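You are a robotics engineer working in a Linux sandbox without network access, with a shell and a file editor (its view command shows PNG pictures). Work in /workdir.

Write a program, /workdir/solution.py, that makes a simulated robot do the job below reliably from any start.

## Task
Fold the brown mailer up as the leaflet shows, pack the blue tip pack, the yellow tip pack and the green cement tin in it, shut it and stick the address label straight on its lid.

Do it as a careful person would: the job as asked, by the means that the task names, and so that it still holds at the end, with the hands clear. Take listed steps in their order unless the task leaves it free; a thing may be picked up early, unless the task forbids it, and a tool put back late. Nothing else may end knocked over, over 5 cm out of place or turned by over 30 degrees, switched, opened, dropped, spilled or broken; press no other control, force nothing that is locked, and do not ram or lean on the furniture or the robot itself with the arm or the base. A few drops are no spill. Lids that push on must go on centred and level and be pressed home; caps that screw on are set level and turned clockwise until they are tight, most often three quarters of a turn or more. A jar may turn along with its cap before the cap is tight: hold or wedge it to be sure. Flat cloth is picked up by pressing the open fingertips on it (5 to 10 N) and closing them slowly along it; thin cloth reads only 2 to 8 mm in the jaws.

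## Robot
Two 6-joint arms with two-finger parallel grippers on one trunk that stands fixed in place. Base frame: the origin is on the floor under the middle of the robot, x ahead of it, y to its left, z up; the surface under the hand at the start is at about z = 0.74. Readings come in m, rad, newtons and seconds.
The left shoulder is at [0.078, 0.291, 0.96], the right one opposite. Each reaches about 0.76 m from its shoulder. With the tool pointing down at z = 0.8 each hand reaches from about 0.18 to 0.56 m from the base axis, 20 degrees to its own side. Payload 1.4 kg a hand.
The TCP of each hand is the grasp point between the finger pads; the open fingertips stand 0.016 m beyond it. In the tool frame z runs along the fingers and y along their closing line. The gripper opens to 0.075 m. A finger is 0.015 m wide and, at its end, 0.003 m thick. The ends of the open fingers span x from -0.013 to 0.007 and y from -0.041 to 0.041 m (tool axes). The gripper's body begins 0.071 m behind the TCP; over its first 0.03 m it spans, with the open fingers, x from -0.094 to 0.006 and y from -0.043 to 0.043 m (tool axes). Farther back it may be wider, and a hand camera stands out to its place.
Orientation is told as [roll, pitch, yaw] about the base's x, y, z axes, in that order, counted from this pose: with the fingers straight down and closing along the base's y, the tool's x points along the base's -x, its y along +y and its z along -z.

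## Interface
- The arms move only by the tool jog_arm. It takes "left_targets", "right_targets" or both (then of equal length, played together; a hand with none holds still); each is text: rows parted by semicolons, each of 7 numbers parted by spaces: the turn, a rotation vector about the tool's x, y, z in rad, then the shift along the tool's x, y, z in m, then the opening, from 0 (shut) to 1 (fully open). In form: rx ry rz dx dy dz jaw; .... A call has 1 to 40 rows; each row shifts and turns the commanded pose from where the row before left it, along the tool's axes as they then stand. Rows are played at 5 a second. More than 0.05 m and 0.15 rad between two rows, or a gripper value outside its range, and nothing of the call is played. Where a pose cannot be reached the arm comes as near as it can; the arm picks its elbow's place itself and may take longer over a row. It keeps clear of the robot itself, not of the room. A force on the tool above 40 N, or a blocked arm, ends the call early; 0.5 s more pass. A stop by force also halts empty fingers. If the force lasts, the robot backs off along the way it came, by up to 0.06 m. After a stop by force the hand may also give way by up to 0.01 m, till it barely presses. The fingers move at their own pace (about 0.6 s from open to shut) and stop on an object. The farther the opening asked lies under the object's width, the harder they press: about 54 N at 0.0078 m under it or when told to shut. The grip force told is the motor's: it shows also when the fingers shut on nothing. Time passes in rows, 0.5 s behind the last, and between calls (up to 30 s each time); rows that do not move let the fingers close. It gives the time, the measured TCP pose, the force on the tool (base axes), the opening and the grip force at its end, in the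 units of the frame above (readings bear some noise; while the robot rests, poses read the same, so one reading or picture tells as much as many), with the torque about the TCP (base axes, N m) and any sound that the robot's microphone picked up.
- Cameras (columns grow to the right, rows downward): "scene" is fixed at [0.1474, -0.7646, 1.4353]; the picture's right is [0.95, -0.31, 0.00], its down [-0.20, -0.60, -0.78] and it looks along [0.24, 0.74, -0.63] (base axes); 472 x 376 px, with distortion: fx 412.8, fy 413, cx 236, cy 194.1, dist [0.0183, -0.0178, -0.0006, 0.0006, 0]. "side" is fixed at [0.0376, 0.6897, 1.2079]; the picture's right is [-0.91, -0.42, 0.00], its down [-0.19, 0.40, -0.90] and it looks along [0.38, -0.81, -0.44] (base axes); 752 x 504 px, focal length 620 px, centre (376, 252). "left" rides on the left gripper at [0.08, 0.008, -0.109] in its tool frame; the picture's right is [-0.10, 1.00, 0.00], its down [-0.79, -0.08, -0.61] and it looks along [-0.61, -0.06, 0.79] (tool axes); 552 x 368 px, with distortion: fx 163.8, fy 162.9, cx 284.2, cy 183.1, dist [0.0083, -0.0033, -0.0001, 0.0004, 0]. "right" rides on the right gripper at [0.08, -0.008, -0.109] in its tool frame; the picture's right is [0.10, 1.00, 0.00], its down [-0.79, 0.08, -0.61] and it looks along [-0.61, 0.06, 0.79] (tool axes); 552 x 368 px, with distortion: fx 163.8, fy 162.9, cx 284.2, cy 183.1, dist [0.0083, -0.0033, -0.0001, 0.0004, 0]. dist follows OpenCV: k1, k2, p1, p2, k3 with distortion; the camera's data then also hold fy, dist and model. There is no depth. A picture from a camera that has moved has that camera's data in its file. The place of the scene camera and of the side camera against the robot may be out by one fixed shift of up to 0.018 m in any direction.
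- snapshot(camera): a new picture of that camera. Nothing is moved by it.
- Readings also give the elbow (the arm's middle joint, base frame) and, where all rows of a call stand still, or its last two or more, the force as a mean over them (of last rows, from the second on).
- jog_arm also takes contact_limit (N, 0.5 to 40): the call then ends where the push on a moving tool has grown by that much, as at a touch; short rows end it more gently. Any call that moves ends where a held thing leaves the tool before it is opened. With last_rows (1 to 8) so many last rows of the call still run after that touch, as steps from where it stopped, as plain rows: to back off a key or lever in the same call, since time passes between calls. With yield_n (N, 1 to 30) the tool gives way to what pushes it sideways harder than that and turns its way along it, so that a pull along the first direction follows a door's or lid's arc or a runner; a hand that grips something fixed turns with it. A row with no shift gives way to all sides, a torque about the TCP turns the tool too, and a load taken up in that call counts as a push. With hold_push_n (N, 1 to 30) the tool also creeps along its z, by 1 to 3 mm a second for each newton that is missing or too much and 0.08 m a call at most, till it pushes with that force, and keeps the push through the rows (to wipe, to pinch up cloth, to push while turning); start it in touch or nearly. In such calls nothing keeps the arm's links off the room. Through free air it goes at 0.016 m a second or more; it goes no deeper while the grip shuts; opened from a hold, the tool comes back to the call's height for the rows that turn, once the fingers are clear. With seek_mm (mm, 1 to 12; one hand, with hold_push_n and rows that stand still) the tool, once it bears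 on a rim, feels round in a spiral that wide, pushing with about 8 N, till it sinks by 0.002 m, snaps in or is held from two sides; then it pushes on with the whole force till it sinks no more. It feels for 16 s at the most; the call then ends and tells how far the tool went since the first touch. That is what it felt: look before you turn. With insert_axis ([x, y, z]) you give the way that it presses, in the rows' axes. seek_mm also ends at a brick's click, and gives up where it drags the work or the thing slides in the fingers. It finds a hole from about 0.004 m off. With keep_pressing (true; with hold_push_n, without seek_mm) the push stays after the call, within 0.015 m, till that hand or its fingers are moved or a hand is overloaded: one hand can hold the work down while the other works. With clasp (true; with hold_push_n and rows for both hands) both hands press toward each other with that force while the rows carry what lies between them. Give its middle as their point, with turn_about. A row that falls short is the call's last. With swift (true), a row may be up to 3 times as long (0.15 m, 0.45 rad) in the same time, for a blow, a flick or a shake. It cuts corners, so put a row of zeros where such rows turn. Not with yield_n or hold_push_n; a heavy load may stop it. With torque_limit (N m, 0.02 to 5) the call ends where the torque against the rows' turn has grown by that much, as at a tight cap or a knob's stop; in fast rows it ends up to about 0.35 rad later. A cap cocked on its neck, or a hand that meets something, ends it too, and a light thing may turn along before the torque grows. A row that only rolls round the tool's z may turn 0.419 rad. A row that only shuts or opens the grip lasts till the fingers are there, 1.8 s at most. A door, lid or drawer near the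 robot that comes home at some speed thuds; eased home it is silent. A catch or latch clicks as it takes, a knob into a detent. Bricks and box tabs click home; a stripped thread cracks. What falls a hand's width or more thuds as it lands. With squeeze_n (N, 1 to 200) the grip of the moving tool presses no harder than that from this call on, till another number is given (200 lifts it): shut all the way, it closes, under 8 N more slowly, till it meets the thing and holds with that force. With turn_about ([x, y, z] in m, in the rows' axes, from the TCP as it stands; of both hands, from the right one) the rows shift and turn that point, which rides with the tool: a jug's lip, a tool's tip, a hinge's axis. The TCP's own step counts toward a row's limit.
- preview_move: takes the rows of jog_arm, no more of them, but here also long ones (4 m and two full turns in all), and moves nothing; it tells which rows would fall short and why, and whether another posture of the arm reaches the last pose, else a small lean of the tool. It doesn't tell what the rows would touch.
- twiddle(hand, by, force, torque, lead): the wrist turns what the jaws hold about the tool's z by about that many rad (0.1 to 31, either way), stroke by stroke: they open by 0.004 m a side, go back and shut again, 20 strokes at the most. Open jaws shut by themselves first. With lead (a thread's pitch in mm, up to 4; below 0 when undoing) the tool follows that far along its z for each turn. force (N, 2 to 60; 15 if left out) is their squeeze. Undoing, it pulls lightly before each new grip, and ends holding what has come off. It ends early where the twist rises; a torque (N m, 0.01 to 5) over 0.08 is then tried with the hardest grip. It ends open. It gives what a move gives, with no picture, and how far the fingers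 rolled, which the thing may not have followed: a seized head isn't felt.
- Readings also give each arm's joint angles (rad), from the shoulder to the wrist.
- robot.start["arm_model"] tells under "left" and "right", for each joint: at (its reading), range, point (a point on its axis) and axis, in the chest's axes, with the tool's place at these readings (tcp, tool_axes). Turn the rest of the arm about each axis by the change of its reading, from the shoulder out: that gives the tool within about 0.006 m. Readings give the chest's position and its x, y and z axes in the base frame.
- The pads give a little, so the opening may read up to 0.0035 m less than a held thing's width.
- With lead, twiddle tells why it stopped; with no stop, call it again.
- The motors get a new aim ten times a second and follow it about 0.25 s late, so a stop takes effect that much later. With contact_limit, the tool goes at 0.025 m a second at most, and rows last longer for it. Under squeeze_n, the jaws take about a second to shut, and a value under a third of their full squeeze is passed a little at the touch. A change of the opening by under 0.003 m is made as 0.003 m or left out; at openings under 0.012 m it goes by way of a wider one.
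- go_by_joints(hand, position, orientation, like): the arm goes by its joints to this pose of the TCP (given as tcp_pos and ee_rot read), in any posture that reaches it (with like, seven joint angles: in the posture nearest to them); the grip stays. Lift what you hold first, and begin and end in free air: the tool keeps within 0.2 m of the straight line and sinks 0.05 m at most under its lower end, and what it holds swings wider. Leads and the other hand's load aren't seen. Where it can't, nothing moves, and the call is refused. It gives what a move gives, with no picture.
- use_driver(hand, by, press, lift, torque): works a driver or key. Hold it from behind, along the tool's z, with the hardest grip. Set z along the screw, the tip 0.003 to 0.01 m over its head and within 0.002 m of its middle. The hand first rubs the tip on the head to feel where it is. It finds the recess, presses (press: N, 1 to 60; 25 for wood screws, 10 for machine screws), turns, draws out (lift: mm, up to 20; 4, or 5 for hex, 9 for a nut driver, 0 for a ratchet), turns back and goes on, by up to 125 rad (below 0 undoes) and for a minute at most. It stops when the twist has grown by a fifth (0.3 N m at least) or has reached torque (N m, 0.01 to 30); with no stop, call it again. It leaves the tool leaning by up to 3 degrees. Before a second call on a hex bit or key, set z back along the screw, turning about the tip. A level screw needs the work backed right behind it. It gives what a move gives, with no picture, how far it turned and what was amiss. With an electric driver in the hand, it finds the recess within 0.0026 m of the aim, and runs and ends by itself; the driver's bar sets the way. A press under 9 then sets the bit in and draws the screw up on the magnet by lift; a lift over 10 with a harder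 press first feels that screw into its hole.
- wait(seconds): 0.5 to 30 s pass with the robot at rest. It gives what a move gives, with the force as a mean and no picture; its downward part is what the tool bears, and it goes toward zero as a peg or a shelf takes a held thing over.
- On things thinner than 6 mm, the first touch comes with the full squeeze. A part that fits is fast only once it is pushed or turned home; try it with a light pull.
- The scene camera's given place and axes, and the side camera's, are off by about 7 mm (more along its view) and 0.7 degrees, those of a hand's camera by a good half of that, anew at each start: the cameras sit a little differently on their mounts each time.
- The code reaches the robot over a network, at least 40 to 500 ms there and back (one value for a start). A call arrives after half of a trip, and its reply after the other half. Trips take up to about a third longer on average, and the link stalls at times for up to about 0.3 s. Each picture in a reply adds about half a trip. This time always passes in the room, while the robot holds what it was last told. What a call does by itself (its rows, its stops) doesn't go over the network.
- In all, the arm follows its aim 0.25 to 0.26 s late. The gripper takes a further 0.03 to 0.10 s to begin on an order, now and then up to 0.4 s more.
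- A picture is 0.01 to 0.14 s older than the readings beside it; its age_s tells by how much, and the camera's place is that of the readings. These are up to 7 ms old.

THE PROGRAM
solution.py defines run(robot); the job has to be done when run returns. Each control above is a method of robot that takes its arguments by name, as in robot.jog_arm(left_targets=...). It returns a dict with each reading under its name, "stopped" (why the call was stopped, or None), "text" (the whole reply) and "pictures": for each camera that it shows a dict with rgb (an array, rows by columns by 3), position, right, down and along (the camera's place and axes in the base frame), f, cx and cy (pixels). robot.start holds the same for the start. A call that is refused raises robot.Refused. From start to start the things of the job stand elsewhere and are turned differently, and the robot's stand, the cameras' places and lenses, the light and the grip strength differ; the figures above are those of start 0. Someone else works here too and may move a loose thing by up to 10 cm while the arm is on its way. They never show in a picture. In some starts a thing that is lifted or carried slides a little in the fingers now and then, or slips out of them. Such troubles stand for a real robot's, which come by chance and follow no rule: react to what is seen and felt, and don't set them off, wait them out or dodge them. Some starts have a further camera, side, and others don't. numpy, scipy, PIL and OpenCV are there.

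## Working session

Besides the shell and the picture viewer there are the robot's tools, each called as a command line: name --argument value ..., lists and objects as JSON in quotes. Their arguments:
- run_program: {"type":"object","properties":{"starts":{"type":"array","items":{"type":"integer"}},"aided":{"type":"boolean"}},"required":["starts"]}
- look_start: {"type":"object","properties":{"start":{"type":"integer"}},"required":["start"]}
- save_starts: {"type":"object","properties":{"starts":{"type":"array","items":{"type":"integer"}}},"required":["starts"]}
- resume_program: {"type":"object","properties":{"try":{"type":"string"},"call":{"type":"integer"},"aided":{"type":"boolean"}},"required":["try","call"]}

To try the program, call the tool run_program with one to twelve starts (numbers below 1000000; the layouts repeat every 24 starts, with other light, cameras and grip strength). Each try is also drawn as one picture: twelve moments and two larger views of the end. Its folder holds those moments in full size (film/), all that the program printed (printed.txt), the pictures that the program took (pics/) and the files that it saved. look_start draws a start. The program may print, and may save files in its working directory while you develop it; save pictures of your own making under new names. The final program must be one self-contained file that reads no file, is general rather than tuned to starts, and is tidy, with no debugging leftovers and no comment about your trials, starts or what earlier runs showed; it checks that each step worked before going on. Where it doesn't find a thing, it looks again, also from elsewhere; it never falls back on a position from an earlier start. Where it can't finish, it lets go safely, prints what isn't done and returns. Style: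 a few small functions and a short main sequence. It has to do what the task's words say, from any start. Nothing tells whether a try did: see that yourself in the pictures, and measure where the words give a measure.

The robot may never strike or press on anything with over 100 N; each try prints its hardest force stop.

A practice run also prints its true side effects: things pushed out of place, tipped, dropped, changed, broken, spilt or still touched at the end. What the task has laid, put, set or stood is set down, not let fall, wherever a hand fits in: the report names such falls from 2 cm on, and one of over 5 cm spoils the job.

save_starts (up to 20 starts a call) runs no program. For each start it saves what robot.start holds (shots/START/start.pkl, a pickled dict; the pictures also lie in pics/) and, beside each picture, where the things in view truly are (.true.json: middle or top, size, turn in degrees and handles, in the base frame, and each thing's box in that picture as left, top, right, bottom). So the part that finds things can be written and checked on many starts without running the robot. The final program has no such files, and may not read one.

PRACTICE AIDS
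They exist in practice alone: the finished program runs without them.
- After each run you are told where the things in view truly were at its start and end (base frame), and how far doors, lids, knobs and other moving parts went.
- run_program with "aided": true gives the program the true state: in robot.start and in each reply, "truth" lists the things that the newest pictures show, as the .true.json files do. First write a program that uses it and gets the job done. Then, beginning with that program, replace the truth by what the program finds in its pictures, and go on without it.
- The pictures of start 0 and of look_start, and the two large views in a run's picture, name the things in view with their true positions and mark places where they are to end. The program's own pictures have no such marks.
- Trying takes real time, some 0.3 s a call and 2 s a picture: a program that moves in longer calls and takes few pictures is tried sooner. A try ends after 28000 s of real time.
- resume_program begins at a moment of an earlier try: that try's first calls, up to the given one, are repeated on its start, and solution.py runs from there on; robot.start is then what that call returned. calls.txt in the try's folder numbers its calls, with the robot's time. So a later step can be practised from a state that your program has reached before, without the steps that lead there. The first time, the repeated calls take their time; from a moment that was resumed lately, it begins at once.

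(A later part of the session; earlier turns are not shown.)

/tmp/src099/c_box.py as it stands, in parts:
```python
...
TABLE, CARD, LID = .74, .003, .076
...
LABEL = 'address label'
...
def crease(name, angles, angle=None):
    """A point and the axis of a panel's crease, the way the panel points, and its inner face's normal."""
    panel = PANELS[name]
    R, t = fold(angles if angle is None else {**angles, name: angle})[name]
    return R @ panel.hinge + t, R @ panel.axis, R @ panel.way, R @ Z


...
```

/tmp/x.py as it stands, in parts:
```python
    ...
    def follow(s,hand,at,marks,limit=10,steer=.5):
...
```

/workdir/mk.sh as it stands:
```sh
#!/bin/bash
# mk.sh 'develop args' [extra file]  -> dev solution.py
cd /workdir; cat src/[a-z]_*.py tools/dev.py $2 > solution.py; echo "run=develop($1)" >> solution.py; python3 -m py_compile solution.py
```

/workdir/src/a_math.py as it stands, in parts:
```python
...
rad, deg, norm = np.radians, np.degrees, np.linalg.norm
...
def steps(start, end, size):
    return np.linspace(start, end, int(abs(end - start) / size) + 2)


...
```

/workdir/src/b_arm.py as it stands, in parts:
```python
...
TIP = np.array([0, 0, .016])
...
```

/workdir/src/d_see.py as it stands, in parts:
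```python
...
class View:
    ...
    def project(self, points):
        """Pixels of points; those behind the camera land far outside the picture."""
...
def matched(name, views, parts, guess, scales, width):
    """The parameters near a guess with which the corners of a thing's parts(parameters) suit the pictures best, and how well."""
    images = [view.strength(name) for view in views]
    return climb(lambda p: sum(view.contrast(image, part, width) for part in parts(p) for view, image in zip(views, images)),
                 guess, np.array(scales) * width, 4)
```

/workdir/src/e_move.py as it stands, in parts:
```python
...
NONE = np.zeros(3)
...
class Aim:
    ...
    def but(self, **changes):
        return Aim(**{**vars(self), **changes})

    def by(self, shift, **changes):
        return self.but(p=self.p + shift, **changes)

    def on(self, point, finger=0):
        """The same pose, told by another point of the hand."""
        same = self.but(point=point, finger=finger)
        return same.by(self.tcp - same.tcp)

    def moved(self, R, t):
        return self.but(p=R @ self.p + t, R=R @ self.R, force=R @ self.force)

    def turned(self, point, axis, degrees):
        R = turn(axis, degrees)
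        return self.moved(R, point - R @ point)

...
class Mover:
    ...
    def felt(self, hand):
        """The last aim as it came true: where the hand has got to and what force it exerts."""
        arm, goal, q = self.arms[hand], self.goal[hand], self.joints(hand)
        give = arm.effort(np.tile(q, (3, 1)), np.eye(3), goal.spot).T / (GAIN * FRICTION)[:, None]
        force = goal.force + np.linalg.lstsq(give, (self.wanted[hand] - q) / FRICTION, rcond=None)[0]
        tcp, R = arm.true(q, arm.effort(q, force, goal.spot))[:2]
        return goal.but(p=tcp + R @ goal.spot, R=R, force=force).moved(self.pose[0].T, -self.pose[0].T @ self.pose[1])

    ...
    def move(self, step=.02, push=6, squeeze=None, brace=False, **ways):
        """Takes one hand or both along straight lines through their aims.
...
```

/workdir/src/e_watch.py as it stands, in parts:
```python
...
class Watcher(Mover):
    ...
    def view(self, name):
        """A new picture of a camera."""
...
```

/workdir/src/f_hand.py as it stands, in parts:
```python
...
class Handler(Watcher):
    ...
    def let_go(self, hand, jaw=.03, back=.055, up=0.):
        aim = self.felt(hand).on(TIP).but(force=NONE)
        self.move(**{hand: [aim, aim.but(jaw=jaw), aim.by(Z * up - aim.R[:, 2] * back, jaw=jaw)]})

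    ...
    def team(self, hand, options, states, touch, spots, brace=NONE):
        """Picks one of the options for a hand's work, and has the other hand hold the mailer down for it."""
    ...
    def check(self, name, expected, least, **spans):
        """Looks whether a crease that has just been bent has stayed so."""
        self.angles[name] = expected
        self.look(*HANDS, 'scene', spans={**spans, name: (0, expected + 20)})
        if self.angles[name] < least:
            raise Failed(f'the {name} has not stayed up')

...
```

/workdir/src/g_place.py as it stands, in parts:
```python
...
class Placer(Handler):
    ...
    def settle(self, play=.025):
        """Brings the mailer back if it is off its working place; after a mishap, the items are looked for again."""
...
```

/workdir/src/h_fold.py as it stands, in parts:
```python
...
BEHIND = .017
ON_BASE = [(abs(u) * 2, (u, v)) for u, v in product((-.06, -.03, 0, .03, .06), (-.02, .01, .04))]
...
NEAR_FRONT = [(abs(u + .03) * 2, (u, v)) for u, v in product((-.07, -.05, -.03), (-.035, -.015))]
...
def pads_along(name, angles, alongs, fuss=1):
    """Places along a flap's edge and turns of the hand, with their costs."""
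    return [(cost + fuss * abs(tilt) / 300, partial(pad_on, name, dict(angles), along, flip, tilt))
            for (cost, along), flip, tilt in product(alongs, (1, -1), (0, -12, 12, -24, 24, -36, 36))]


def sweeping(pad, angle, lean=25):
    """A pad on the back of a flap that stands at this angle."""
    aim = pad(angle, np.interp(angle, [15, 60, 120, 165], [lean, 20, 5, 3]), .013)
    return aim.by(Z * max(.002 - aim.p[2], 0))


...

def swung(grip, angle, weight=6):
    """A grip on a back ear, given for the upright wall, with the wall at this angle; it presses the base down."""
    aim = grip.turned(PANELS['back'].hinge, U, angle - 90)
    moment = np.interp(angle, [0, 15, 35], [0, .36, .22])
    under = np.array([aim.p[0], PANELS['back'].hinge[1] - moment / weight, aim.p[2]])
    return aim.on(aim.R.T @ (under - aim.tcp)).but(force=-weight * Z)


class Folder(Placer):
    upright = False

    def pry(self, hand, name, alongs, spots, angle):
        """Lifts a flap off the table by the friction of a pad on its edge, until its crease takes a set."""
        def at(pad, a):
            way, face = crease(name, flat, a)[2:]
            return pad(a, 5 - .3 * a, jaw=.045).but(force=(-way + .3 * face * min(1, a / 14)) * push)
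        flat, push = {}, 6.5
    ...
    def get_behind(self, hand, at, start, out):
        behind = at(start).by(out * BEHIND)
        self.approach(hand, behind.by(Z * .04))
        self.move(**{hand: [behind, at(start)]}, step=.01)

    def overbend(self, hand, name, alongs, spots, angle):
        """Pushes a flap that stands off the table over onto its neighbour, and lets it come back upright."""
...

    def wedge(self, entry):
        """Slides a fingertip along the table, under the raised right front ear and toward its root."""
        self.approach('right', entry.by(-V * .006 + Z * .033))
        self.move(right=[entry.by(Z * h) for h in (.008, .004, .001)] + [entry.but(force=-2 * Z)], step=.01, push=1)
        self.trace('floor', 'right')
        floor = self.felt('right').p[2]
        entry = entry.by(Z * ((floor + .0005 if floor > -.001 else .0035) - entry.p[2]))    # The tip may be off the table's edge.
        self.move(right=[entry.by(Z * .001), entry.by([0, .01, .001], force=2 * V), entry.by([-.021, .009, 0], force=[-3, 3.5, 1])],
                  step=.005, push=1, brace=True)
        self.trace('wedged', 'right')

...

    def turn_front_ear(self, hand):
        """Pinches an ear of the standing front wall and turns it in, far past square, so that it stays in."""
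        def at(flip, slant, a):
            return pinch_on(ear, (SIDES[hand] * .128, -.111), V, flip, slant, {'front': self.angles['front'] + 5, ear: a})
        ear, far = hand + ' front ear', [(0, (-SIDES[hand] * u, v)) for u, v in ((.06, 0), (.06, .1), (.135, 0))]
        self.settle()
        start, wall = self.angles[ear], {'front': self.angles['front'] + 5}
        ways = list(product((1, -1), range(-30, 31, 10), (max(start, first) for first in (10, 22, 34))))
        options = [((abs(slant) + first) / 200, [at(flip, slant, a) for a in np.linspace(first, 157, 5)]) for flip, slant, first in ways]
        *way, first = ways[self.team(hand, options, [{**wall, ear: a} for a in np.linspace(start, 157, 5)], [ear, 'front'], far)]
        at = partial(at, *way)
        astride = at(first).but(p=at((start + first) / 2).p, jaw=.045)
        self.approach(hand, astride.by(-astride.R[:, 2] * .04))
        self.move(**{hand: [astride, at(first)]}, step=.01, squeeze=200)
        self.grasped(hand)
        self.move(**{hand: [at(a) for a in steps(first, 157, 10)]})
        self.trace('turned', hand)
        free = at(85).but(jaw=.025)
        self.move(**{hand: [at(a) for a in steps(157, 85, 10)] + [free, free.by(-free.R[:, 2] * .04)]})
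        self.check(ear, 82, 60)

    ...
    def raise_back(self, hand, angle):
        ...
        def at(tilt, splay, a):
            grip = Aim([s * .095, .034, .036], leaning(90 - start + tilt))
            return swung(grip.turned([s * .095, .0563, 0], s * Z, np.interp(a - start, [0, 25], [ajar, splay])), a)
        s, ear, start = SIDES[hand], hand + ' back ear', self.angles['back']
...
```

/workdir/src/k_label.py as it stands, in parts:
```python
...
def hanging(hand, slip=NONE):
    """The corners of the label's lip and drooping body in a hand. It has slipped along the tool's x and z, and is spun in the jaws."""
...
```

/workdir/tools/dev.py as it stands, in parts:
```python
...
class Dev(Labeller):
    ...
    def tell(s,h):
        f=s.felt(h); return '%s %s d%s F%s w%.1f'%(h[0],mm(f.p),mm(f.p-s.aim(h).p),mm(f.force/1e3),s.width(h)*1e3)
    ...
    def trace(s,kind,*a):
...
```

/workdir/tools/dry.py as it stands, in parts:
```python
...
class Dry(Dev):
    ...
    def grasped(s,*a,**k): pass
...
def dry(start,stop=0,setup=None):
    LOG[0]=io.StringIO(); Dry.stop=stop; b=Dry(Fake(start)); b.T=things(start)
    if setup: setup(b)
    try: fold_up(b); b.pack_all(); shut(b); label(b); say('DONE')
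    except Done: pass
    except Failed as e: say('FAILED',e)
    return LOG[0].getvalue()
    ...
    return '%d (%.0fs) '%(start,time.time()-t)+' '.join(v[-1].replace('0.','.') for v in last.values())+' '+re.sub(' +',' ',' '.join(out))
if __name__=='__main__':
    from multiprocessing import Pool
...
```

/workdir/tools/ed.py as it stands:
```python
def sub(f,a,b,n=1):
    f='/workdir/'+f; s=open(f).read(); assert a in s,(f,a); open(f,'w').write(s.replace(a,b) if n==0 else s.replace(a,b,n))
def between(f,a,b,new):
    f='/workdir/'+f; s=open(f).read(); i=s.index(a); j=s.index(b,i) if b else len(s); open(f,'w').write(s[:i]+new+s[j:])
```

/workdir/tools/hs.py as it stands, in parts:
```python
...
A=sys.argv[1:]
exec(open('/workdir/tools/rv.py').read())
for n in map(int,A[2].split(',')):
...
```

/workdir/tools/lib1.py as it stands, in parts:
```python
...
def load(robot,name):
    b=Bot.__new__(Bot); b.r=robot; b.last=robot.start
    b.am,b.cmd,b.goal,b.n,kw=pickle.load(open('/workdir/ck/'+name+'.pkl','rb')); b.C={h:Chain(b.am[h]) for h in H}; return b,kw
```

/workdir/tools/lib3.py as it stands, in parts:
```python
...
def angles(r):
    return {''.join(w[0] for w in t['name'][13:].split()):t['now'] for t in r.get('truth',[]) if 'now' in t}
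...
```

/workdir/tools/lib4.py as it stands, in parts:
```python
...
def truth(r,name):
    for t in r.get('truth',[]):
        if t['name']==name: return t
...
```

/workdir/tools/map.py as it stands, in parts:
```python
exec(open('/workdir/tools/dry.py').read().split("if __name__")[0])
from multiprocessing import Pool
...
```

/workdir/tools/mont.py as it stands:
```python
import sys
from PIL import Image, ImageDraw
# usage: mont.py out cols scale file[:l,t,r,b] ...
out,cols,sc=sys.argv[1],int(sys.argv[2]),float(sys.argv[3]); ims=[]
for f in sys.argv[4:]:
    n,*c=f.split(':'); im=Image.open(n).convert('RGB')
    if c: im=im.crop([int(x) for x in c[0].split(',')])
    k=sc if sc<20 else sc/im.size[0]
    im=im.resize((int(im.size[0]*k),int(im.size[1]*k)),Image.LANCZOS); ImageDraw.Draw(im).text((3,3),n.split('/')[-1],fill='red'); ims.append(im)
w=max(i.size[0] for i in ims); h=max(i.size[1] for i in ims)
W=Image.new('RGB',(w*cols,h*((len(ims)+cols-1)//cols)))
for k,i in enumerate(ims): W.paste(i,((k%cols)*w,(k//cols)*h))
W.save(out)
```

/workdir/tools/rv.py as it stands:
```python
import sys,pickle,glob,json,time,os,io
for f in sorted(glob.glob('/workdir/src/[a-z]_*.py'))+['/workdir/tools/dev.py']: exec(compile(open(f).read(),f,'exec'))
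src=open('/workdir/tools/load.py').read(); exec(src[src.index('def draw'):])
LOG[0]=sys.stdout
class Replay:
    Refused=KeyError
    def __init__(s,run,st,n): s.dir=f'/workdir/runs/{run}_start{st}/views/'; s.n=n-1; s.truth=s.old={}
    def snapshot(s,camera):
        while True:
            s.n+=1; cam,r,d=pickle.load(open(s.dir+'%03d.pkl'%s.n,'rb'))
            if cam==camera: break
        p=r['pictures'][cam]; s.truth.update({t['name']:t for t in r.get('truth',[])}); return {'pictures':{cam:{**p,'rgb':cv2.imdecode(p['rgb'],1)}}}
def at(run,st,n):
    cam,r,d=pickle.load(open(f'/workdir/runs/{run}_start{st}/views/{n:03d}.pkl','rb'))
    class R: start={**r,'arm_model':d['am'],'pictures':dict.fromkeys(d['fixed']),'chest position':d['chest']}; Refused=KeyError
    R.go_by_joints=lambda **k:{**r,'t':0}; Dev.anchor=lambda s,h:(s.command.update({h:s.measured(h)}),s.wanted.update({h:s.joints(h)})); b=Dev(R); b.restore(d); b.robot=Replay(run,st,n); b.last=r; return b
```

```bash
cd /workdir && sed -n 112,218p src/f_hand.py; grep -n "def crease" -A10 src/c_box.py; grep -n "ear" src/c_box.py | head
```

```text
                self.move(**{hand: grip}, step=.008)
                self.unload(hand)
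        self.back_off()

    def stands(self, hand, spots, brace=NONE, height=CARD):
        """Ways for a hand to press the mailer down with both fingertips, each as hard as the soft arm may."""
        arm, (R, t) = self.arms[hand], self.pose
        costs, aims = [], []
        for (cost, spot), tilt, swing, flip in product(spots, (12, 28, 42), range(-120, 121, 30), (0, 180)):
            out = turn(Z, swing) @ unit(((t - arm.foot) @ R + [*spot, 0]) * [1, 1, 0])
            costs.append(cost)
            aims.append(Aim([*spot, height], pointing(out, tilt, flip), .03, brace - 25 * Z, TOE if flip else HEEL))
        q = self.solve(hand, aims)[0]
        forces = np.maximum((25 - 1.5 * self.attempt) * np.minimum(*(bearable(arm.effort(q, R @ f - 25 * Z)) for f in (NONE, 1.3 * brace))), 13)
        slacks = arm.slack(self.solve(hand, [aim.by(Z * .05) for aim in aims])[0])
        return [(cost + (25 - f) / 40, [aim.but(force=brace - f * Z)])
                for cost, aim, f, slack in zip(costs, aims, forces, slacks) if slack > -.05]

    def team(self, hand, options, states, touch, spots, brace=NONE):
        """Picks one of the options for a hand's work, and has the other hand hold the mailer down for it."""
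        other = OTHER[hand]
        work = self.rank(hand, options, states, touch, keep=40)
        stands = self.stands(other, spots, brace)
        held = self.aim(other).but(force=brace + self.aim(other).force * Z)
        if self.holding(other):
            stands += [(cost - .25, [held]) for cost, spot in spots if norm(held.p[:2] - spot) < .015]
        choice, stand = self.pair(work, self.rank(other, stands, states, keep=400))
        if stands[stand][1][0] is not held:
            self.leave(hand)
            self.touch_down(other, stands[stand][1][0])
        return choice

    def pick(self, hand, options, states, touch, later=None):
        """Picks one of the options for a hand's work next to the other hand, which may go to a later aim meanwhile."""
        beside = [self.aim(OTHER[hand])] + [later or self.aim(OTHER[hand])] * (len(options[0][1]) - 1)
        other = self.rank(OTHER[hand], [(0, beside)], [{}], least=-np.inf)[0]._replace(grade=1.1)
        return self.pair(self.rank(hand, options, states, touch, keep=40), [other])[0]

    def watch(self, hand, point, normal):
        """Brings a hand's camera near to a face, as squarely as the hand can get at it."""
        arm, (R, t) = self.arms[hand], self.pose
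        out, options = unit((point + (t - arm.foot) @ R) * [1, 1, 0]), []
        for tilt, swing, roll in product((5, 15, 25, 35, 45), (-30, 0, 30), range(-120, 121, 30)):
            aim = Aim(point, pointing(turn(Z, swing) @ out, tilt, roll), OPEN, point=FOCUS)
            options.append((1 + unit(aim.R @ (FOCUS - LENS)) @ normal, [aim]))
        self.approach(hand, options[self.pick(hand, options, [{}], [])][1][0], look=False)

    def check(self, name, expected, least, **spans):
        """Looks whether a crease that has just been bent has stayed so."""
        self.angles[name] = expected
        self.look(*HANDS, 'scene', spans={**spans, name: (0, expected + 20)})
        if self.angles[name] < least:
            raise Failed(f'the {name} has not stayed up')

    def persist(self, step, *creases, tries=4):
        """Runs a step. If it fails, the hands back off, look at the creases in question and try again."""
        for self.attempt in range(tries):
            try:
                return step()
            except Failed as trouble:
                if self.attempt == tries - 1:
                    raise
                print(f'Trying again, as {trouble}.')
            self.back_off()
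            for _ in range(2):
                with suppress(Failed):
                    self.look(*HANDS, *self.fixed, spans={name: (0, 90 if name == 'lid' else 110) for name in creases if name not in self.locked})

    def calibrate(self):
        """Finds the flat blank, and learns the errors of arms and cameras from pictures of it."""
        self.forget()
        views = [self.view(name) for name in (*HANDS, *self.fixed)]
        self.search(views, range(-180, 180, 30))
        self.state[POSE][2] = (self.state[POSE][2] + 270) % 360 - 270
        self.unsettle(.02, 4)
        for hand in HANDS:
            self.park(OTHER[hand])
            for place in SURVEY:
                self.hover(hand, *place)
                views.append(self.view(hand))
            self.sight_fingers([view for view in views if view.name == hand])
        self.park('right')
        met = self.refine(views, (2, 1.5, 1, .5, .25, .1, 0, 0))
        self.trace('look', views, met)
        if met < .8:
            raise Failed('the flat mailer is not to be made out')

    def locate(self, name):
        """Finds a thing with all cameras, if need be from other places."""
        hand = 'right' if name == LABEL else 'left'
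        for place in LOOKOUTS:
            with suppress(Failed):
                return self.find(name, [self.view(camera) for camera in (hand, *self.fixed)])
            self.hover(hand, *place)
        self.find(name, [self.view(hand)])

    def sight(self, hand, name, closely=True):
        """Looks at a thing from near by, and sees that it is still where it was."""
        before, view = self.things[name], self.view(hand)
        self.find(name, [view, self.view('scene')], view if closely else None)
        if norm(self.things[name].centre - before.centre) > .02:
            raise Failed(f'the {name} has moved')

    def place_of(self, name):
        """A thing's middle and turn in the mailer's frame."""
        (R, t), thing = self.pose, self.things[name]
        return (thing.centre - t) @ R, thing.yaw - self.state[POSE][2]
66:def crease(name, angles, angle=None):
67-    """A point and the axis of a panel's crease, the way the panel points, and its inner face's normal."""
68-    panel = PANELS[name]
69-    R, t = fold(angles if angle is None else {**angles, name: angle})[name]
70-    return R @ panel.hinge + t, R @ panel.axis, R @ panel.way, R @ Z
71-
72-
73-class Block(namedtuple('Block', 'centre yaw size')):
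74-    """An upright box, or a tin if it is as wide as it is long."""
75-
76-    def gaps(self, points):
17:    ear = [(.095, .062), (.1478, .062), (.1478, .1118), (.1238, .1254), (.095, .1284)]
27:                ('front ear', 'front', (.095, -.095), [(u, -v) for u, v in ear[::-1]]),
28:                ('back ear', 'back', (.095, .095), ear), ('wing', 'lid', (.087, .185), wing),
```

```bash
cd /workdir && cat > /tmp/e.py <<'EOF'
from ed import *
f='src/h_fold.py'
between(f,"def swung(grip, angle, weight=6):","class Folder(Placer):",'''def swung(grip, wall, given, angle, weight):
    """A firm grip on an ear, given for one angle of its wall, at another one. It bends the crease and bears down by a weight."""
    hinge, axis = crease(wall, {})[:2]
    aim = grip.turned(hinge, axis, angle - given)
    moment = np.interp(angle, [0, 15, 35], [0, .36, .22])
    under = np.array([aim.p[0], hinge[1] - np.sign(hinge[1]) * moment / weight, aim.p[2]])
    return aim.on(aim.R.T @ (under - aim.tcp)).but(force=-weight * Z)


''')
sub(f,"np.interp(a - start, [0, 25], [ajar, splay])), a)","np.interp(a - start, [0, 25], [ajar, splay])), 'back', 90, a, 6)")
between(f,"    def wedge(self, entry):","    def turn_front_ear(self, hand):",'''    def swing_front(self):
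        """Pinches the raised right front ear, and swings the front wall up by it until its crease takes a set."""
        def held(pad, raised, a):
            return swung(pad(raised, 90 - raised, .018, CARD).on(TIP).but(jaw=0), 'front', low, a, -3)

        def under(pad, raised, a):
            return pad(a, 90 - raised, .013)
        ear, low = 'right front ear', self.angles['front']
        start, pads = self.angles[ear], pads_along(ear, {'front': low}, [(0, 0)], 2)
        ways = [(cost + (raised - 50) / 60, pad, raised) for (cost, pad), raised in product(pads, (50, 58, 66, 74))]
        options = [(cost, [under(*way, start).by(U * BEHIND), held(*way, low), held(*way, 48)]) for cost, *way in ways]
        pad, raised = ways[self.team('right', options, [{}, {ear: 55}, {ear: 55, 'front': 48}], ['front', ear], NEAR_FRONT)][1:]
        under, held = partial(under, pad, raised), partial(held, pad, raised)
        self.get_behind('right', under, start, U)
        self.move(right=[under((start + raised) / 2), held(low).on(TIP).but(force=NONE, jaw=.012), held(low).on(TIP).but(force=NONE)],
                  step=.01, squeeze=200)
        self.grasped('right')
        self.move(right=[held(a) for a in steps(low, 48, 4)])
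        self.trace('swung', 'right')
        self.move(right=[held(a).on(TIP).but(force=NONE) for a in steps(48, 22, 8)])
        self.let_go('right', back=.04)
        self.angles[ear] = max(start, .55 * (raised - 11))
        self.check('front', 18, 9)

    def flatten_ear(self):
        """Pushes the front wall upright, pinches the ear that has raised it and sets that ear flat again."""
        def at(pad, a):
            return sweeping(pad, a).by(U * np.interp(a, [50, 85], [0, .014]))

        def pinched(pad, a):
            hinge, axis = crease(ear, {'front': 85})[:2]
            return pad(85, 5, .015, CARD).on(TIP).by(.026 * U, jaw=0).turned(hinge, axis, a)
        ear, start, pads = 'right front ear', self.angles['front'], pads_along('front', {}, [(0, -.092)], 20)
        options = [(cost, [at(pad, start), at(pad, 50), pinched(pad, -30)]) for cost, pad in pads]
        pad = pads[self.team('right', options, [{}, {'front': 50}, {'front': 85}], ['front', ear], NEAR_FRONT, -3 * V)][1]
        self.get_behind('right', partial(at, pad), start, -V)
        self.follow('right', partial(at, pad), steps(start, 85, 14))
        self.move(right=[pinched(pad, 0).but(jaw=.02, force=2.5 * V + U), pinched(pad, 0).but(force=2 * V)], step=.006, squeeze=200, brace=True)
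        self.grasped('right')
        eased = pinched(pad, -10)
        self.move(right=[eased, pinched(pad, -30), eased, eased.but(jaw=.04), eased.by(Z * .035, jaw=.04)])
        self.angles[ear] = 0
        self.check('front', 45, 15)

    def stand_front(self):
        """The front wall is too stiff to be pried off the table, so one of its ears serves as a handle."""
        ear = 'right front ear'
        self.settle()
        if self.angles['front'] < 9:
            if self.angles[ear] < 15:
                self.pry('right', ear, [(0, -.012), (.05, 0)], NEAR_FRONT, 54)
            self.swing_front()
        if self.angles[ear] > 9:
            self.flatten_ear()
        if self.angles['front'] < 60:
            self.overbend('right', 'front', [(abs(u) * 2, u) for u in (-.07, -.05, -.03, .03, .05, .07)], ON_BASE, 148)

''')
EOF
cat tools/ed.py; PYTHONPATH=tools python3 /tmp/e.py && cat > /tmp/d.py <<'EOF'
import sys
sys.argv=['x','0','4']
src=open('/workdir/tools/dry.py').read(); exec(src[:src.index("if __name__")])
def one(s):
    import contextlib
    with contextlib.redirect_stdout(io.StringIO()): L=dry(s,4)
    L=L[L.index('== 4'):] if '== 4' in L else L
    pl=[l for l in dry_plan(L)]
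    return '%d\n'%s+'\n'.join(l[:150] for l in L.split('\n') if l.startswith(('  pair','  FAIL','FAIL','  travel')))
def dry_plan(L): return []
from multiprocessing import Pool
with Pool(2) as p:
    for l in p.imap(one,eval(os.environ['S'])): print(l,flush=True)
EOF
export OMP_NUM_THREADS=1 OPENBLAS_NUM_THREADS=1; S='[1,9,12,3,0,5]' timeout 500 python3 /tmp/d.py
```

```text
def sub(f,a,b,n=1):
    f='/workdir/'+f; s=open(f).read(); assert a in s,(f,a); open(f,'w').write(s.replace(a,b) if n==0 else s.replace(a,b,n))
def between(f,a,b,new):
    f='/workdir/'+f; s=open(f).read(); i=s.index(a); j=s.index(b,i) if b else len(s); open(f,'w').write(s[:i]+new+s[j:])
1
  pair 0 56 0.80 [26 38 57 143] 0.98 [25 155 147 76] [46]
  pair 8 224 0.34 [22 5 42 73] 0.98 [24 155 17 76] [146]
  pair 7 139 0.46 [33 23 42 193] 0.24 [21 163 14 59] [49]
  pair 3 82 0.23 [49 48 30 135] 0.56 [25 144 12 100] [51]
9
  pair 0 15 0.77 [26 97 57 111] 0.71 [24 194 145 71] [46]
  pair 24 125 0.36 [25 28 36 60] 0.31 [23 213 17 83] [109]
  pair 7 40 0.49 [33 71 42 191] 0.25 [25 145 21 135] [34]
  pair 29 90 0.21 [56 101 30 131] 0.12 [18 275 0 30] [27]
12
  pair 0 54 0.78 [26 68 57 116] 0.91 [24 185 148 84] [46]
  pair 16 214 0.43 [27 14 40 22] 0.91 [24 185 17 83] [147]
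  pair 7 135 0.48 [33 42 42 194] 0.26 [21 192 14 121] [49]
  pair 3 73 0.35 [49 78 30 82] 0.17 [25 169 16 187] [48]
3
  pair 0 54 0.82 [26 48 57 145] 0.98 [25 164 147 67] [46]
  pair 8 218 0.27 [22 15 42 49] 0.98 [24 164 17 68] [146]
  pair 7 53 0.42 [33 33 42 201] 0.53 [11 186 20 35] [51]
  pair 3 80 0.27 [49 58 30 135] 0.35 [25 154 13 78] [51]
0
  pair 0 57 0.71 [26 37 57 134] 0.97 [26 157 149 89] [46]
  pair 0 234 0.12 [6 25 41 59] 0.97 [25 157 17 88] [138]
  pair 7 145 0.69 [33 23 42 136] 0.22 [22 162 13 108] [51]
  pair 12 79 0.37 [59 43 41 83] 0.39 [19 190 20 96] [43]
5
  pair 0 57 0.71 [26 37 57 126] 0.97 [26 157 149 65] [46]
  pair 0 234 0.12 [6 25 41 62] 0.97 [25 157 17 65] [138]
  pair 7 145 0.69 [33 23 42 143] 0.22 [22 162 13 36] [51]
  pair 12 79 0.37 [59 43 41 88] 0.40 [19 190 20 70] [43]
```

```bash
cd /workdir && ./mk.sh "source='152',view=100,todo='b.stand_front()',peek=1"
```

```text
(no output)
```

resume_program --try "152_start121" --call 100 --aided true

```text
start 121: the program ran to its end; ended at 231 s after 54 calls; force stops 0; side effects: parcel is still touched; picture: runs/156_start121/film.png
truly, at the start (base frame, m): brown mailer middle [0.319, -0.118, 0.741], turned -102.0 degrees; blue tip pack middle [0.465, 0.061, 0.749], turned -6.0 degrees; brown mailer inside top [0.323, -0.119, 0.743], turned -102.0 degrees; yellow tip pack middle [0.243, 0.206, 0.749], turned -55.0 degrees; green cement tin middle [0.582, 0.113, 0.748], turned 31.0 degrees; address label middle [0.361, -0.481, 0.815], turned -68.0 degrees; brown mailer right outer wall middle [0.291, -0.25, 0.741], turned to -0.0 degrees (shut 90.0, open 0.0); brown mailer right wall top middle [0.283, -0.289, 0.741], turned to 0.0 degrees (shut 90.0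, open 0.0); brown mailer right back ear middle [0.384, -0.255, 0.741], turned to 0.0 degrees (shut 90.0, open 0.0); brown mailer right inner wall middle [0.275, -0.328, 0.741], turned to 0.0 degrees (shut 90.0, open 0.0); brown mailer right front ear middle [0.205, -0.217, 0.741], turned to -0.0 degrees (shut 90.0, open 0.0); brown mailer back wall middle [0.41, -0.137, 0.741], turned to -0.0 degrees (shut 90.0, open 0.0); brown mailer right lid wing middle [0.476, -0.268, 0.741], turned to 0.0 degrees (shut 90.0, open 0.0); brown mailer front wall middle [0.228, -0.099, 0.741], turned to -0.0 degrees (shut 90.0, open 0.0); brown mailer lid middle [0.5, -0.156, 0.741], turned to -0.0 degrees (shut 90.0, open 0.0); label feeder middle [0.385, -0.471, 0.777], turned -68.0 degrees
truly, at the end (base frame, m): brown mailer middle [0.395, -0.083, 0.741], turned -90.0 degrees; blue tip pack middle [0.511, 0.196, 0.749], turned -6.0 degrees; brown mailer inside top [0.399, -0.083, 0.743], turned -90.0 degrees; yellow tip pack middle [0.243, 0.206, 0.749], turned -55.0 degrees; green cement tin middle [0.582, 0.113, 0.748], turned 31.0 degrees; address label middle [0.361, -0.481, 0.815], turned -68.0 degrees; brown mailer back wall middle [0.488, -0.084, 0.741], turned to 0.0 degrees (shut 90.0, open 0.0); brown mailer right front ear middle [0.327, -0.203, 0.775], turned to -3.4 degrees (shut 90.0, open 0.0); brown mailer left back ear middle [0.488, 0.037, 0.742], turned to 0.0 degrees (shut 90.0, open 0.0); brown mailer front wall middle [0.329, -0.083, 0.776], turned to 73.8 degrees (shut 90.0, open 0.0); brown mailer left outer wall middle [0.396, 0.052, 0.741], turned to 0.0 degrees (shut 90.0, open 0.0); brown mailer left front ear middle [0.329, 0.037, 0.775], turned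 to -0.9 degrees (shut 90.0, open 0.0); brown mailer lid middle [0.58, -0.084, 0.741], turned to -0.0 degrees (shut 90.0, open 0.0); brown mailer left wall top middle [0.396, 0.092, 0.742], turned to 0.1 degrees (shut 90.0, open 0.0); brown mailer right outer wall middle [0.394, -0.218, 0.741], turned to -0.0 degrees (shut 90.0, open 0.0); brown mailer right back ear middle [0.486, -0.204, 0.742], turned to 0.0 degrees (shut 90.0, open 0.0)
truly, parts that move: brown mailer right outer wall turns from 90 (shut) to 0 (open) degrees: -0 at the start, -0 to -0 on the way, -0 at the end; brown mailer right wall top turns from 90 (shut) to 0 (open) degrees: 0 at the start, 0 to 0.1 on the way, 0.1 at the end; brown mailer right back ear turns from 90 (shut) to 0 (open) degrees: 0 at the start, 0 to 0 on the way, 0 at the end; brown mailer right inner wall turns from 90 (shut) to 0 (open) degrees: 0 at the start, 0 to 0 on the way, 0 at the end; brown mailer right front ear turns from 90 (shut) to 0 (open) degrees: -0 at the start, -9.6 to 58.9 on the way, -3.4 at the end; brown mailer back wall turns from 90 (shut) to 0 (open) degrees: -0 at the start, -0 to -0 on the way, 0 at the end; brown mailer right lid wing turns from 90 (shut) to 0 (open) degrees: 0 at the start, 0 to 0 on the way, 0 at the end; brown mailer front wall turns from 90 (shut) to 0 (open) degrees: -0 at the start, -0 to 138.8 on the way, 73.8 at the end
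```

```bash
cd /workdir && cat runs/156_start121/log.txt | cut -c1-200; python3 tools/mont.py v/m.png 4 0.8 $(ls runs/156_start121/peek/*.png | head -8)
```

```text
  pair 1 224 0.14 [13 12 41 72] 0.98 [24 148 17 82] [130]
  look 102 r q0.95 n125 [387 -84] -91.5 err[0 1] 0.6 rfe23(23)
  pinch 104 r [113 -97 29] d[0 -2 -2] F[1 0 1] w2.2 | [393 -83 741] -92 tilt0 rfe58
  swung 106 r [115 -132 51] d[1 -2 1] F[0 1 3] w2.2 | [393 -83 742] -92 tilt0 FR48 rfe59
  look 112 lrs q0.98 n464 [387 -85] -91.8 err[0 0] 0.3 FR21(21) rfe30(31)
  pair 7 139 0.40 [37 18 42 190] 0.24 [21 157 14 63] [49]
  look 115 l q0.95 n137 [388 -85] -91.8 err[1 0] 0.4 
  look 118 r q0.99 n141 [389 -86] -91.8 err[1 -1] 0.3 
  follow 85 r [104 -65 60] d[-2 -2 -2] F[1 3 1] w30.2 | [395 -83 741] -90 tilt0 FR79 rfe31
  pinch 126 r [113 -57 60] d[-5 4 0] F[0 2 0] w2.2 | [395 -83 741] -90 tilt0 FR84
  look 131 lrs q0.97 n455 [390 -86] -90.6 err[0 -1] -0.5 FR44(45) rfe0(1)
  pair 5 188 0.18 [34 49 17 104] 0.32 [25 137 14 126] [45]
  look 135 l q1.00 n147 [389 -85] -90.7 err[0 0] -0.6 
  look 138 r q0.99 n123 [389 -85] -90.2 err[-1 0] -0.1 
  follow 148 r [69 -12 41] d[-1 -6 6] F[-2 3 -4] w30.6 | [395 -83 741] -90 tilt0 FR139 lfe-7 rfe-9
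  over 148 r [69 -12 41] d[-1 -6 6] F[-2 3 -4] w30.6 | [395 -83 741] -90 tilt0 FR139 lfe-8 rfe-10
  look 154 lrs q0.98 n420 [389 -85] -90.6 err[0 0] -0.4 FR72(74) rfe1(-3)
STOP 154
```

View /workdir/v/m.png

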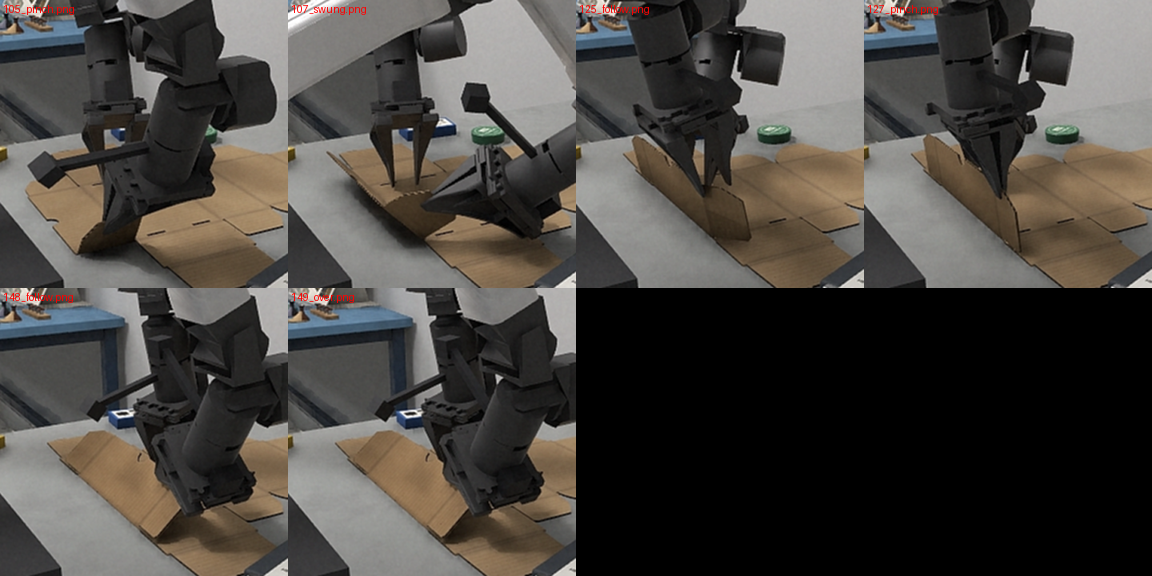

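```bash
cd /workdir && cat > /tmp/e.py <<'EOF'
from ed import *
f='src/h_fold.py'
sub(f,"held(*way, 48)])","held(*way, 43)])")
sub(f,"{ear: 55, 'front': 48}","{ear: 55, 'front': 43}")
sub(f,"steps(low, 48, 4)","steps(low, 43, 4)")
sub(f,"steps(48, 22, 8)","steps(43, 20, 8)")
sub(f,".55 * (raised - 11))",".55 * (raised - 3))")
EOF
PYTHONPATH=tools python3 /tmp/e.py; cat src/k_label.py; grep -h "slip" runs/152_*/log.txt runs/140_*/log.txt runs/139_*/log.txt runs/138_*/log.txt| cut -c1-100; ls runs/152_start118/views | tail -40 | tr '\n' ' '
```

```text
# ---------------------------------------------------------------- the label

BITE, LIP, DROOP, LABEL_AT = .012, .03, rad(11), .02
LAYING = {1: np.array([.41, 0, -92]), -1: np.array([.425, 0, -48])}


def laid(flip, pitch, slope, slip=NONE):
    """The pinch when the label's far edge is in its place on the lid and its body slopes up from there."""
    def rise(a):
        return Z * np.sin(rad(a)) - V * np.cos(rad(a))
    length = SIZES[LABEL][1]
    far = [LABEL_AT, length / 2 + .0015 - slope / 8000, LID + .0005]
    return Aim(far + (length - LIP) * rise(slope) + (LIP - BITE) * rise(pitch), slanting(0, pitch, flip) @ turn(V, -slip[2]),
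               point=TIP + [slip[0], 0, slip[1]])


def hanging(hand, slip=NONE):
    """The corners of the label's lip and drooping body in a hand. It has slipped along the tool's x and z, and is spun in the jaws."""
    R = hand.R @ turn(V, slip[2])
    fold_ = hand.tcp + hand.R @ (TIP + [slip[0], 0, slip[1]]) + R[:, 2] * (LIP - BITE)
    way = R[:, 2] * np.cos(DROOP) - R[:, 1] * np.sign(R[2, 1]) * np.sin(DROOP)
    return np.array([[fold_ + R[:, 0] * side * SIZES[LABEL][0] / 2 + end for side in (-1, 1) for end in (NONE, far)]
                     for far in (-R[:, 2] * LIP, way * (SIZES[LABEL][1] - LIP))])


class Labeller(Shutter):
    def lifting(self, flip, pitch, lift):
        """The lower finger under the label's free end, which it has lifted by an angle."""
        centre, yaw = self.place_of(LABEL)
        R, way = slanting(yaw, pitch, flip), turn(Z, yaw) @ V
        edge = centre - way * (SIZES[LABEL][1] / 2 - LIP + LIP * np.cos(rad(lift))) + Z * LIP * np.sin(rad(lift))
        wide = np.clip((BITE * np.sin(rad(pitch)) + .012) / np.cos(rad(pitch)), .028, OPEN)
        return Aim(edge, R, np.interp(lift, [0, pitch - 12], [wide, .013]), point=TIP - BITE * Z, finger=-np.sign(R[:, 1] @ (Z + way)))

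    def below(self, flip, pitch, back=0.):
        aim = self.lifting(flip, pitch, 0)
        return aim.by(-Z * np.interp(pitch, [25, 80], [.008, .003]) - back * np.cos(rad(pitch)) ** .5 * unit(aim.R[:, 2] * [1, 1, 0]))

    def best_lift(self, flips):
        """The side for the camera and the pitch with which the hand gets at the label best."""
        ways = list(product(flips, range(25, 85, 5)))
        options = [(pitch / 100 + (flip < 0) * .15, [self.below(flip, pitch, .025), self.below(flip, pitch),
                                                     self.lifting(flip, pitch, pitch - 12)]) for flip, pitch in ways]
        best = self.rank('right', options, [{}], [LABEL, 'feeder'])[0]
        self.trace('pair', best, best)
        self.trace('lift', *ways[best.index])
        return ways[best.index]

    def present_lid(self):
        """Turns the mailer so that the hand can lay the label on it the way it has to take it."""
        self.park(*HANDS)
        self.locate(LABEL)
        self.flip = self.best_lift(LAYING)[0]
        self.home = LAYING[self.flip]
        self.settle()

    def take_label(self):
        """Lifts the label's free end with the lower finger, pinches it and peels the label off."""
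        self.park(*HANDS)
        self.locate(LABEL)
        way = flip, pitch = self.best_lift([self.flip])
        self.approach('right', self.below(*way, .025).by(Z * .04), look=False)
        self.sight('right', LABEL)
        self.move(right=[self.below(*way, .025), self.below(*way)], step=.01, squeeze=200)
        self.move(right=[self.lifting(*way, a) for a in steps(0, pitch - 12, 3.5)], step=.004)
        self.trace('snap', 'lifted')
        held = self.aim('right').on(TIP).but(jaw=0)
        self.move(right=[held] * 4, squeeze=20)
        self.trace('snap', 'held')
        self.loads['right'] = Load(self.goal['right'], -1, .003)
        self.move(right=held.by(unit(held.R[:, 2] * [1, 1, 0]) * .024 + Z * .1), step=.008)
        self.trace('snap', 'up')
        self.label_taken([self.view('right')])
        corners = (hanging(held)[1] - held.tcp) @ held.R
        self.arms['right'].load = np.c_[np.linspace(*np.linspace(corners[:2], corners[2:], 4).swapaxes(0, 1), 4).reshape(-1, 3), np.full(16, .004)]

    def label_taken(self, views):
        if self.spot(LABEL, views, .01):
            self.unload('right')
            raise Failed('the label has stayed on the feeder')

    def label_slip(self):
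        """Looks how the label hangs in the hand."""
        (R, t), hand, arm = self.pose, self.felt('right').moved(*self.pose), self.arms['right']
        corners = (hanging(hand)[1] - t) @ R
        normal = unit(np.cross(corners[1] - corners[0], corners[2] - corners[0]))
        self.watch('left', corners.mean(0), normal * np.sign(normal[2]))
        load, arm.load = arm.load, arm.load[:0]
        views, arm.load = [self.view(name) for name in ('left', *self.fixed)], load
        self.label_taken(views)
        seeds = [matched(LABEL, views, partial(hanging, hand), [0, -.004, spin], [1, 1, 600], .005) for spin in (-12, 0, 12)]
        slip = max(seeds, key=lambda found: found[1])[0]
        for width in .0025, .0015:
            slip, score = matched(LABEL, views, partial(hanging, hand), slip, [1, 1, 600], width)
        self.trace('slip', slip * [1e3, 1e3, 1], score)
        return slip

    def stick_label(self):
        """Lays the label on the lid, pins it there with the other hand and draws the fingers off it."""
        if not self.carries('right'):
            self.take_label()
        self.look('left', *self.fixed)
        spots = [(aside * 4, (LABEL_AT - aside, v)) for aside, v in product((0, .015), (.032, .044))]
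        pitches, stands = (22, 26, 30, 35, 40, 45), self.stands('left', spots, height=LID)
        pins = [(cost, [aim.but(force=-14 * Z)] * 2 + [aim.by(Z * .07 - U * .12, force=NONE)]) for cost, (aim,) in stands]
        ways = [partial(laid, self.flip, pitch) for pitch in pitches]
        options = [(pitch / 100, [at(0), at(0).by(-V * .04), at(40)]) for pitch, at in zip(pitches, ways)]
        choice, pin = self.pair(self.rank('right', options, [{}], ['lid', 'front', 'tuck']), self.rank('left', pins, [{}], ['lid'], keep=100))
        self.approach('right', ways[choice](40).by(Z * .03))
        at = partial(ways[choice], slip=self.label_slip())
        self.approach('left', pins[pin][1][2])
        self.unload('right')
        with suppress(Failed):
            self.move(right=[at(a) for a in steps(40, -1, 5)], step=.005)
            self.trace('snap', 'laid')
            self.touch_down('left', pins[pin][1][0], look=False)
            free = at(-1).on(TIP, -np.sign(at(0).R[2, 1])).but(jaw=.012)
            self.move(right=[free, free, free.by(-V * .045)], step=.004)
            self.trace('snap', 'free')
            self.move(right=free.by(-V * .045 + Z * .05))
        self.back_off()

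    def press_label(self):
        """Presses the label on, row by row, with both fingertips well within the lid."""
        R = leaning(25, -25 if self.flip > 0 else -45)
        rows = [Aim([LABEL_AT, v * (.044 - .02 * abs(R[1, 1])), LID], R, .04, -7 * Z, HEEL) for v in np.linspace(1.1, -1, 7)]
        self.approach('left', rows[0].by(Z * .03))
        self.move(left=[aim for row in rows for aim in (row.by(Z * .004, force=NONE), row.but(force=NONE), row, row,
                                                        row.by(Z * .007, force=NONE))], push=4)
        self.move(left=self.aim('left').by(Z * .04))

    def inspect(self):
        """Presses the lid home once more, and sees that it stays down and that the label is on it and straight."""
        def outline(place):
            return [Block(Z * LID, 0, SIZES[LABEL]).moved(*place).corners() @ R.T + t]
        self.press_home()
        self.park('left')
        self.look('left', *self.fixed)
        views = [self.view(name) for name in ('left', *self.fixed)]
        self.trace('ajar', [round(self.overlap([view], lid=81, tuck=98) - self.overlap([view]), 1) for view in views])
        if self.overlap(views, lid=81, tuck=98) > self.overlap(views) + 1:
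            raise Failed('the lid has sprung open')
        self.watch('left', np.array([LABEL_AT, 0, LID]), Z)
        self.look('left', *self.fixed)
        views, (R, t), place = [self.view('left')], self.pose, [LABEL_AT, 0, 0]
        for width in .006, .003, .0015:
            place, score = matched(LABEL, views, outline, place, [1, 1, 1000], width)
        self.trace('label', np.round(place * [1e3, 1e3, 1], 1), score)
        if score < 100 or abs(place[2]) > 6:
            raise Failed('the label is not straight on the lid')
  slip [ 0.25 -3.   -1.42] 1689.0527
  slip [ 0.75  0.81 -0.6 ] 1871.9763
  slip [-1.   -3.19 -0.23] 2122.9377
  slip [-2.62 -4.    0.3 ] 2929.4492
  slip [  5.94  -0.62 -11.18] 1322.7378
  slip [-1.88 -5.88 -0.04] 2415.6104
  slip [-0.88 -3.81  0.37] 953.6073
  slip [-3.19 -0.44  0.08] 1222.636
  slip [ 1.13 -3.44  0.22] 2222.4001
  slip [-3.31 -4.12 -0.08] 1354.4257
  slip [-2.88 -5.   -0.04] 1916.9287
  slip [ 2.56 -5.   -0.19] 1842.3256
  slip [-2.94 -6.63 -0.53] 1935.4348
  slip [-0.37 -8.13  0.3 ] 1325.414
  slip [ 0.31 -2.62 -0.08] 1827.0259
  slip [ 1.75 -4.31 -0.15] 1374.0771
  slip [-0.37 -5.69 -0.53] 1553.8627
  slip [ 0.94 -2.75  0.56] 1489.976
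  slip [ 0.   -4.5   0.34] 1974.9027
  slip [ 2.19 -1.   -0.53] 1468.7231
  slip [-2.56  0.94 -0.64] 2338.9863
  slip [ 1.06 -2.56  0.94] 930.2335
  slip [-0.62 -5.87 -1.01] 1935.8214
  slip [-0.94 -5.63 -0.11] 1587.7844
  slip [-3.12 -3.25  1.16] 1272.8959
  slip [ 0.31 -4.69  0.38] 1644.4169
  slip [ 0.06 -4.    0.38] 1923.0365
  slip [-0.25 -5.   -1.27] 2780.3975
  slip [ 1.56 -5.25 -0.41] 1707.4783
  slip [ 1.   -6.94 -0.3 ] 1723.462
  slip [-1.81 -0.44  1.35] 1617.6935
  slip [ 0.62 -5.62  0.15] 1368.5372
  slip [ 0.06 -4.12  0.56] 1928.1633
  slip [-0.25 -0.12  0.  ] 2179.4302
  slip [-2.19 -2.44 -0.04] 2197.9438
  slip [-0.   -2.   -0.26] 2078.2742
  slip [ 1.44 -6.   -0.52] 2068.0403
  slip [-0.44 -0.94  0.6 ] 1456.7422
  slip [ 4.38 -5.56  0.3 ] 1726.2222
  slip [-0.94 -4.44  0.07] 2077.59
  slip [ 0.81 -7.75 -0.11] 2298.608
  slip [ 1.31 -1.5   0.  ] 2148.1506
  slip [ 2.62 -4.37 -0.86] 2320.5166
684.pkl 687.pkl 688.pkl 689.pkl 690.pkl 691.pkl 692.pkl 693.pkl 694.pkl 696.pkl 700.pkl 701.pkl 702.pkl 703.pkl 704.pkl 705.pkl 707.pkl 710.pkl 711.pkl 712.pkl 713.pkl 716.pkl 717.pkl 718.pkl 719.pkl 720.pkl 721.pkl 722.pkl 723.pkl 725.pkl 729.pkl 730.pkl 731.pkl 732.pkl 733.pkl 734.pkl 736.pkl 737.pkl 738.pkl 739.pkl 
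```

```bash
cd /workdir && ls runs/152_start118/views | awk -F. '$1>630 && $1<660' | tr '\n' ' '; grep -h "slip \[" runs/1[23]*/log.txt | awk '{gsub(/[\[\]]/," "); if ($4>2||$4<-2) print}'; grep -l "slip \[" runs/1[23]*/log.txt | wc -l; grep -n "def matched" -A28 src/d_see.py; grep -n "def strength" -A16 src/d_see.py
cat > /tmp/l.py <<'EOF'
exec(open('/workdir/tools/rv.py').read())
b=at('152',118,648); print(b.tell('right'))
hand=b.felt('right').moved(*b.pose); b.arms['right'].load=b.arms['right'].load[:0]
views=[b.view(n) for n in ('left','scene','side')]
print(b.robot.truth.get(LABEL))
ims=[]
for v in views:
    r=pickle.load(open('/workdir/runs/152_start118/views/%03d.pkl'%(648+views.index(v)),'rb'))[1]['pictures'][v.name]; im=cv2.imdecode(r['rgb'],1)[...,::-1].copy()
    k=4; c=v.project(hanging(hand)[1].mean(0)); h=int(.1*v.f/norm(v.position-hand.tcp)); x0,y0=int(c[0]-h),int(c[1]-h)
    im=cv2.resize(cv2.getRectSubPix(im,(2*h,2*h),(x0+h-.5,y0+h-.5)),(450,450),interpolation=cv2.INTER_CUBIC); k=450/(2*h)
    for sl,col in (([0,-.004,0],(0,255,0)),([.006,0,-11.2],(0,0,255))):
        for quad in hanging(hand,np.array(sl)):
            p=(v.project(quad[[0,1,3,2]])-[x0,y0]+.5)*k; cv2.polylines(im,[p.astype(np.int32)],True,col,1)
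    ims.append(im)
cv2.imwrite('/workdir/v/m.png',np.hstack(ims))
for spin in (-12,0,12):
    s,sc=matched(LABEL, views, partial(hanging, hand), [0, -.004, spin], [1, 1, 600], .005); print(s*[1e3,1e3,1],sc,end=' -> ')
    for w in .0025,.0015: s,sc=matched(LABEL, views, partial(hanging, hand), s, [1, 1, 600], w); print(s*[1e3,1e3,1],round(sc),end=' ')
    print()
EOF
python3 /tmp/l.py
```

```text
632.pkl 633.pkl 636.pkl 638.pkl 640.pkl 641.pkl 642.pkl 643.pkl 644.pkl 646.pkl 648.pkl 649.pkl 650.pkl 652.pkl 654.pkl 658.pkl   slip  -1.25  7.06 -4.16 22.07  1177.877
  slip   1.56  1.25 -4.76 21.89  1140.7144
46
250:def matched(name, views, parts, guess, scales, width):
251-    """The parameters near a guess with which the corners of a thing's parts(parameters) suit the pictures best, and how well."""
252-    images = [view.strength(name) for view in views]
253-    return climb(lambda p: sum(view.contrast(image, part, width) for part in parts(p) for view, image in zip(views, images)),
254-                 guess, np.array(scales) * width, 4)
188:    def strength(self, name):
189-        """How much each pixel looks like the rim of a thing."""
190-        r, g, b = np.moveaxis(self.rgb / (3 * self.grey[..., None] + 30), -1, 0)
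191-        if name == LABEL:
192-            return np.log(self.rgb[..., 2] + 10) * self.open
193-        hue = {'blue': b - (r + g) / 2 - .03, 'yellow': np.minimum(2 * g - r - b, r - b) - .025, 'green': g - np.maximum(r, b) - .02}
194-        return np.clip(hue[name.split()[0]] / .12, 0, 1) * self.open
195-
196-    def contrast(self, image, corners, width):
197-        """How much stronger an image is just inside the outline of a convex body than just outside it."""
198-        pixels = self.project(corners)
199-        if pixels.min() < -2000:
200-            return 0
201-        hull = cv2.convexHull(pixels.astype(np.float32))[:, 0]
202-        sides = np.roll(hull, -1, 0) - hull
203-        along = hull + sides * np.linspace(.05, .95, 12)[:, None, None]
204-        normals = unit(sides[:, ::-1] * [1, -1]) * max(width * self.f / norm(corners[0] - self.position), .8)
r [19 -26 170] d[1 -1 -2] F[1 -1 0] w0.4
{'name': 'address label', 'centre': [0.407, -0.023, 0.88], 'size': [0.076, 0.114, 0.0], 'yaw': -89.0, 'tilt': 51, 'foot_top_z': [0.836, 0.923]}
[  0.   1. -12.] 1827.725 -> [ -3.12   1.   -12.  ] 1683 [ -2.19   2.88 -11.1 ] 898 
[-0.62 -4.   -1.12] 1739.9688 -> [-0.62 -7.12 -0.38] 2031 [-1.38 -7.12  0.53] 1742 
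[-3.75  6.    5.25] 1581.2393 -> [-1.25 -4.63  1.5 ] 1968 [-1.44 -6.12  2.06] 1704 
```

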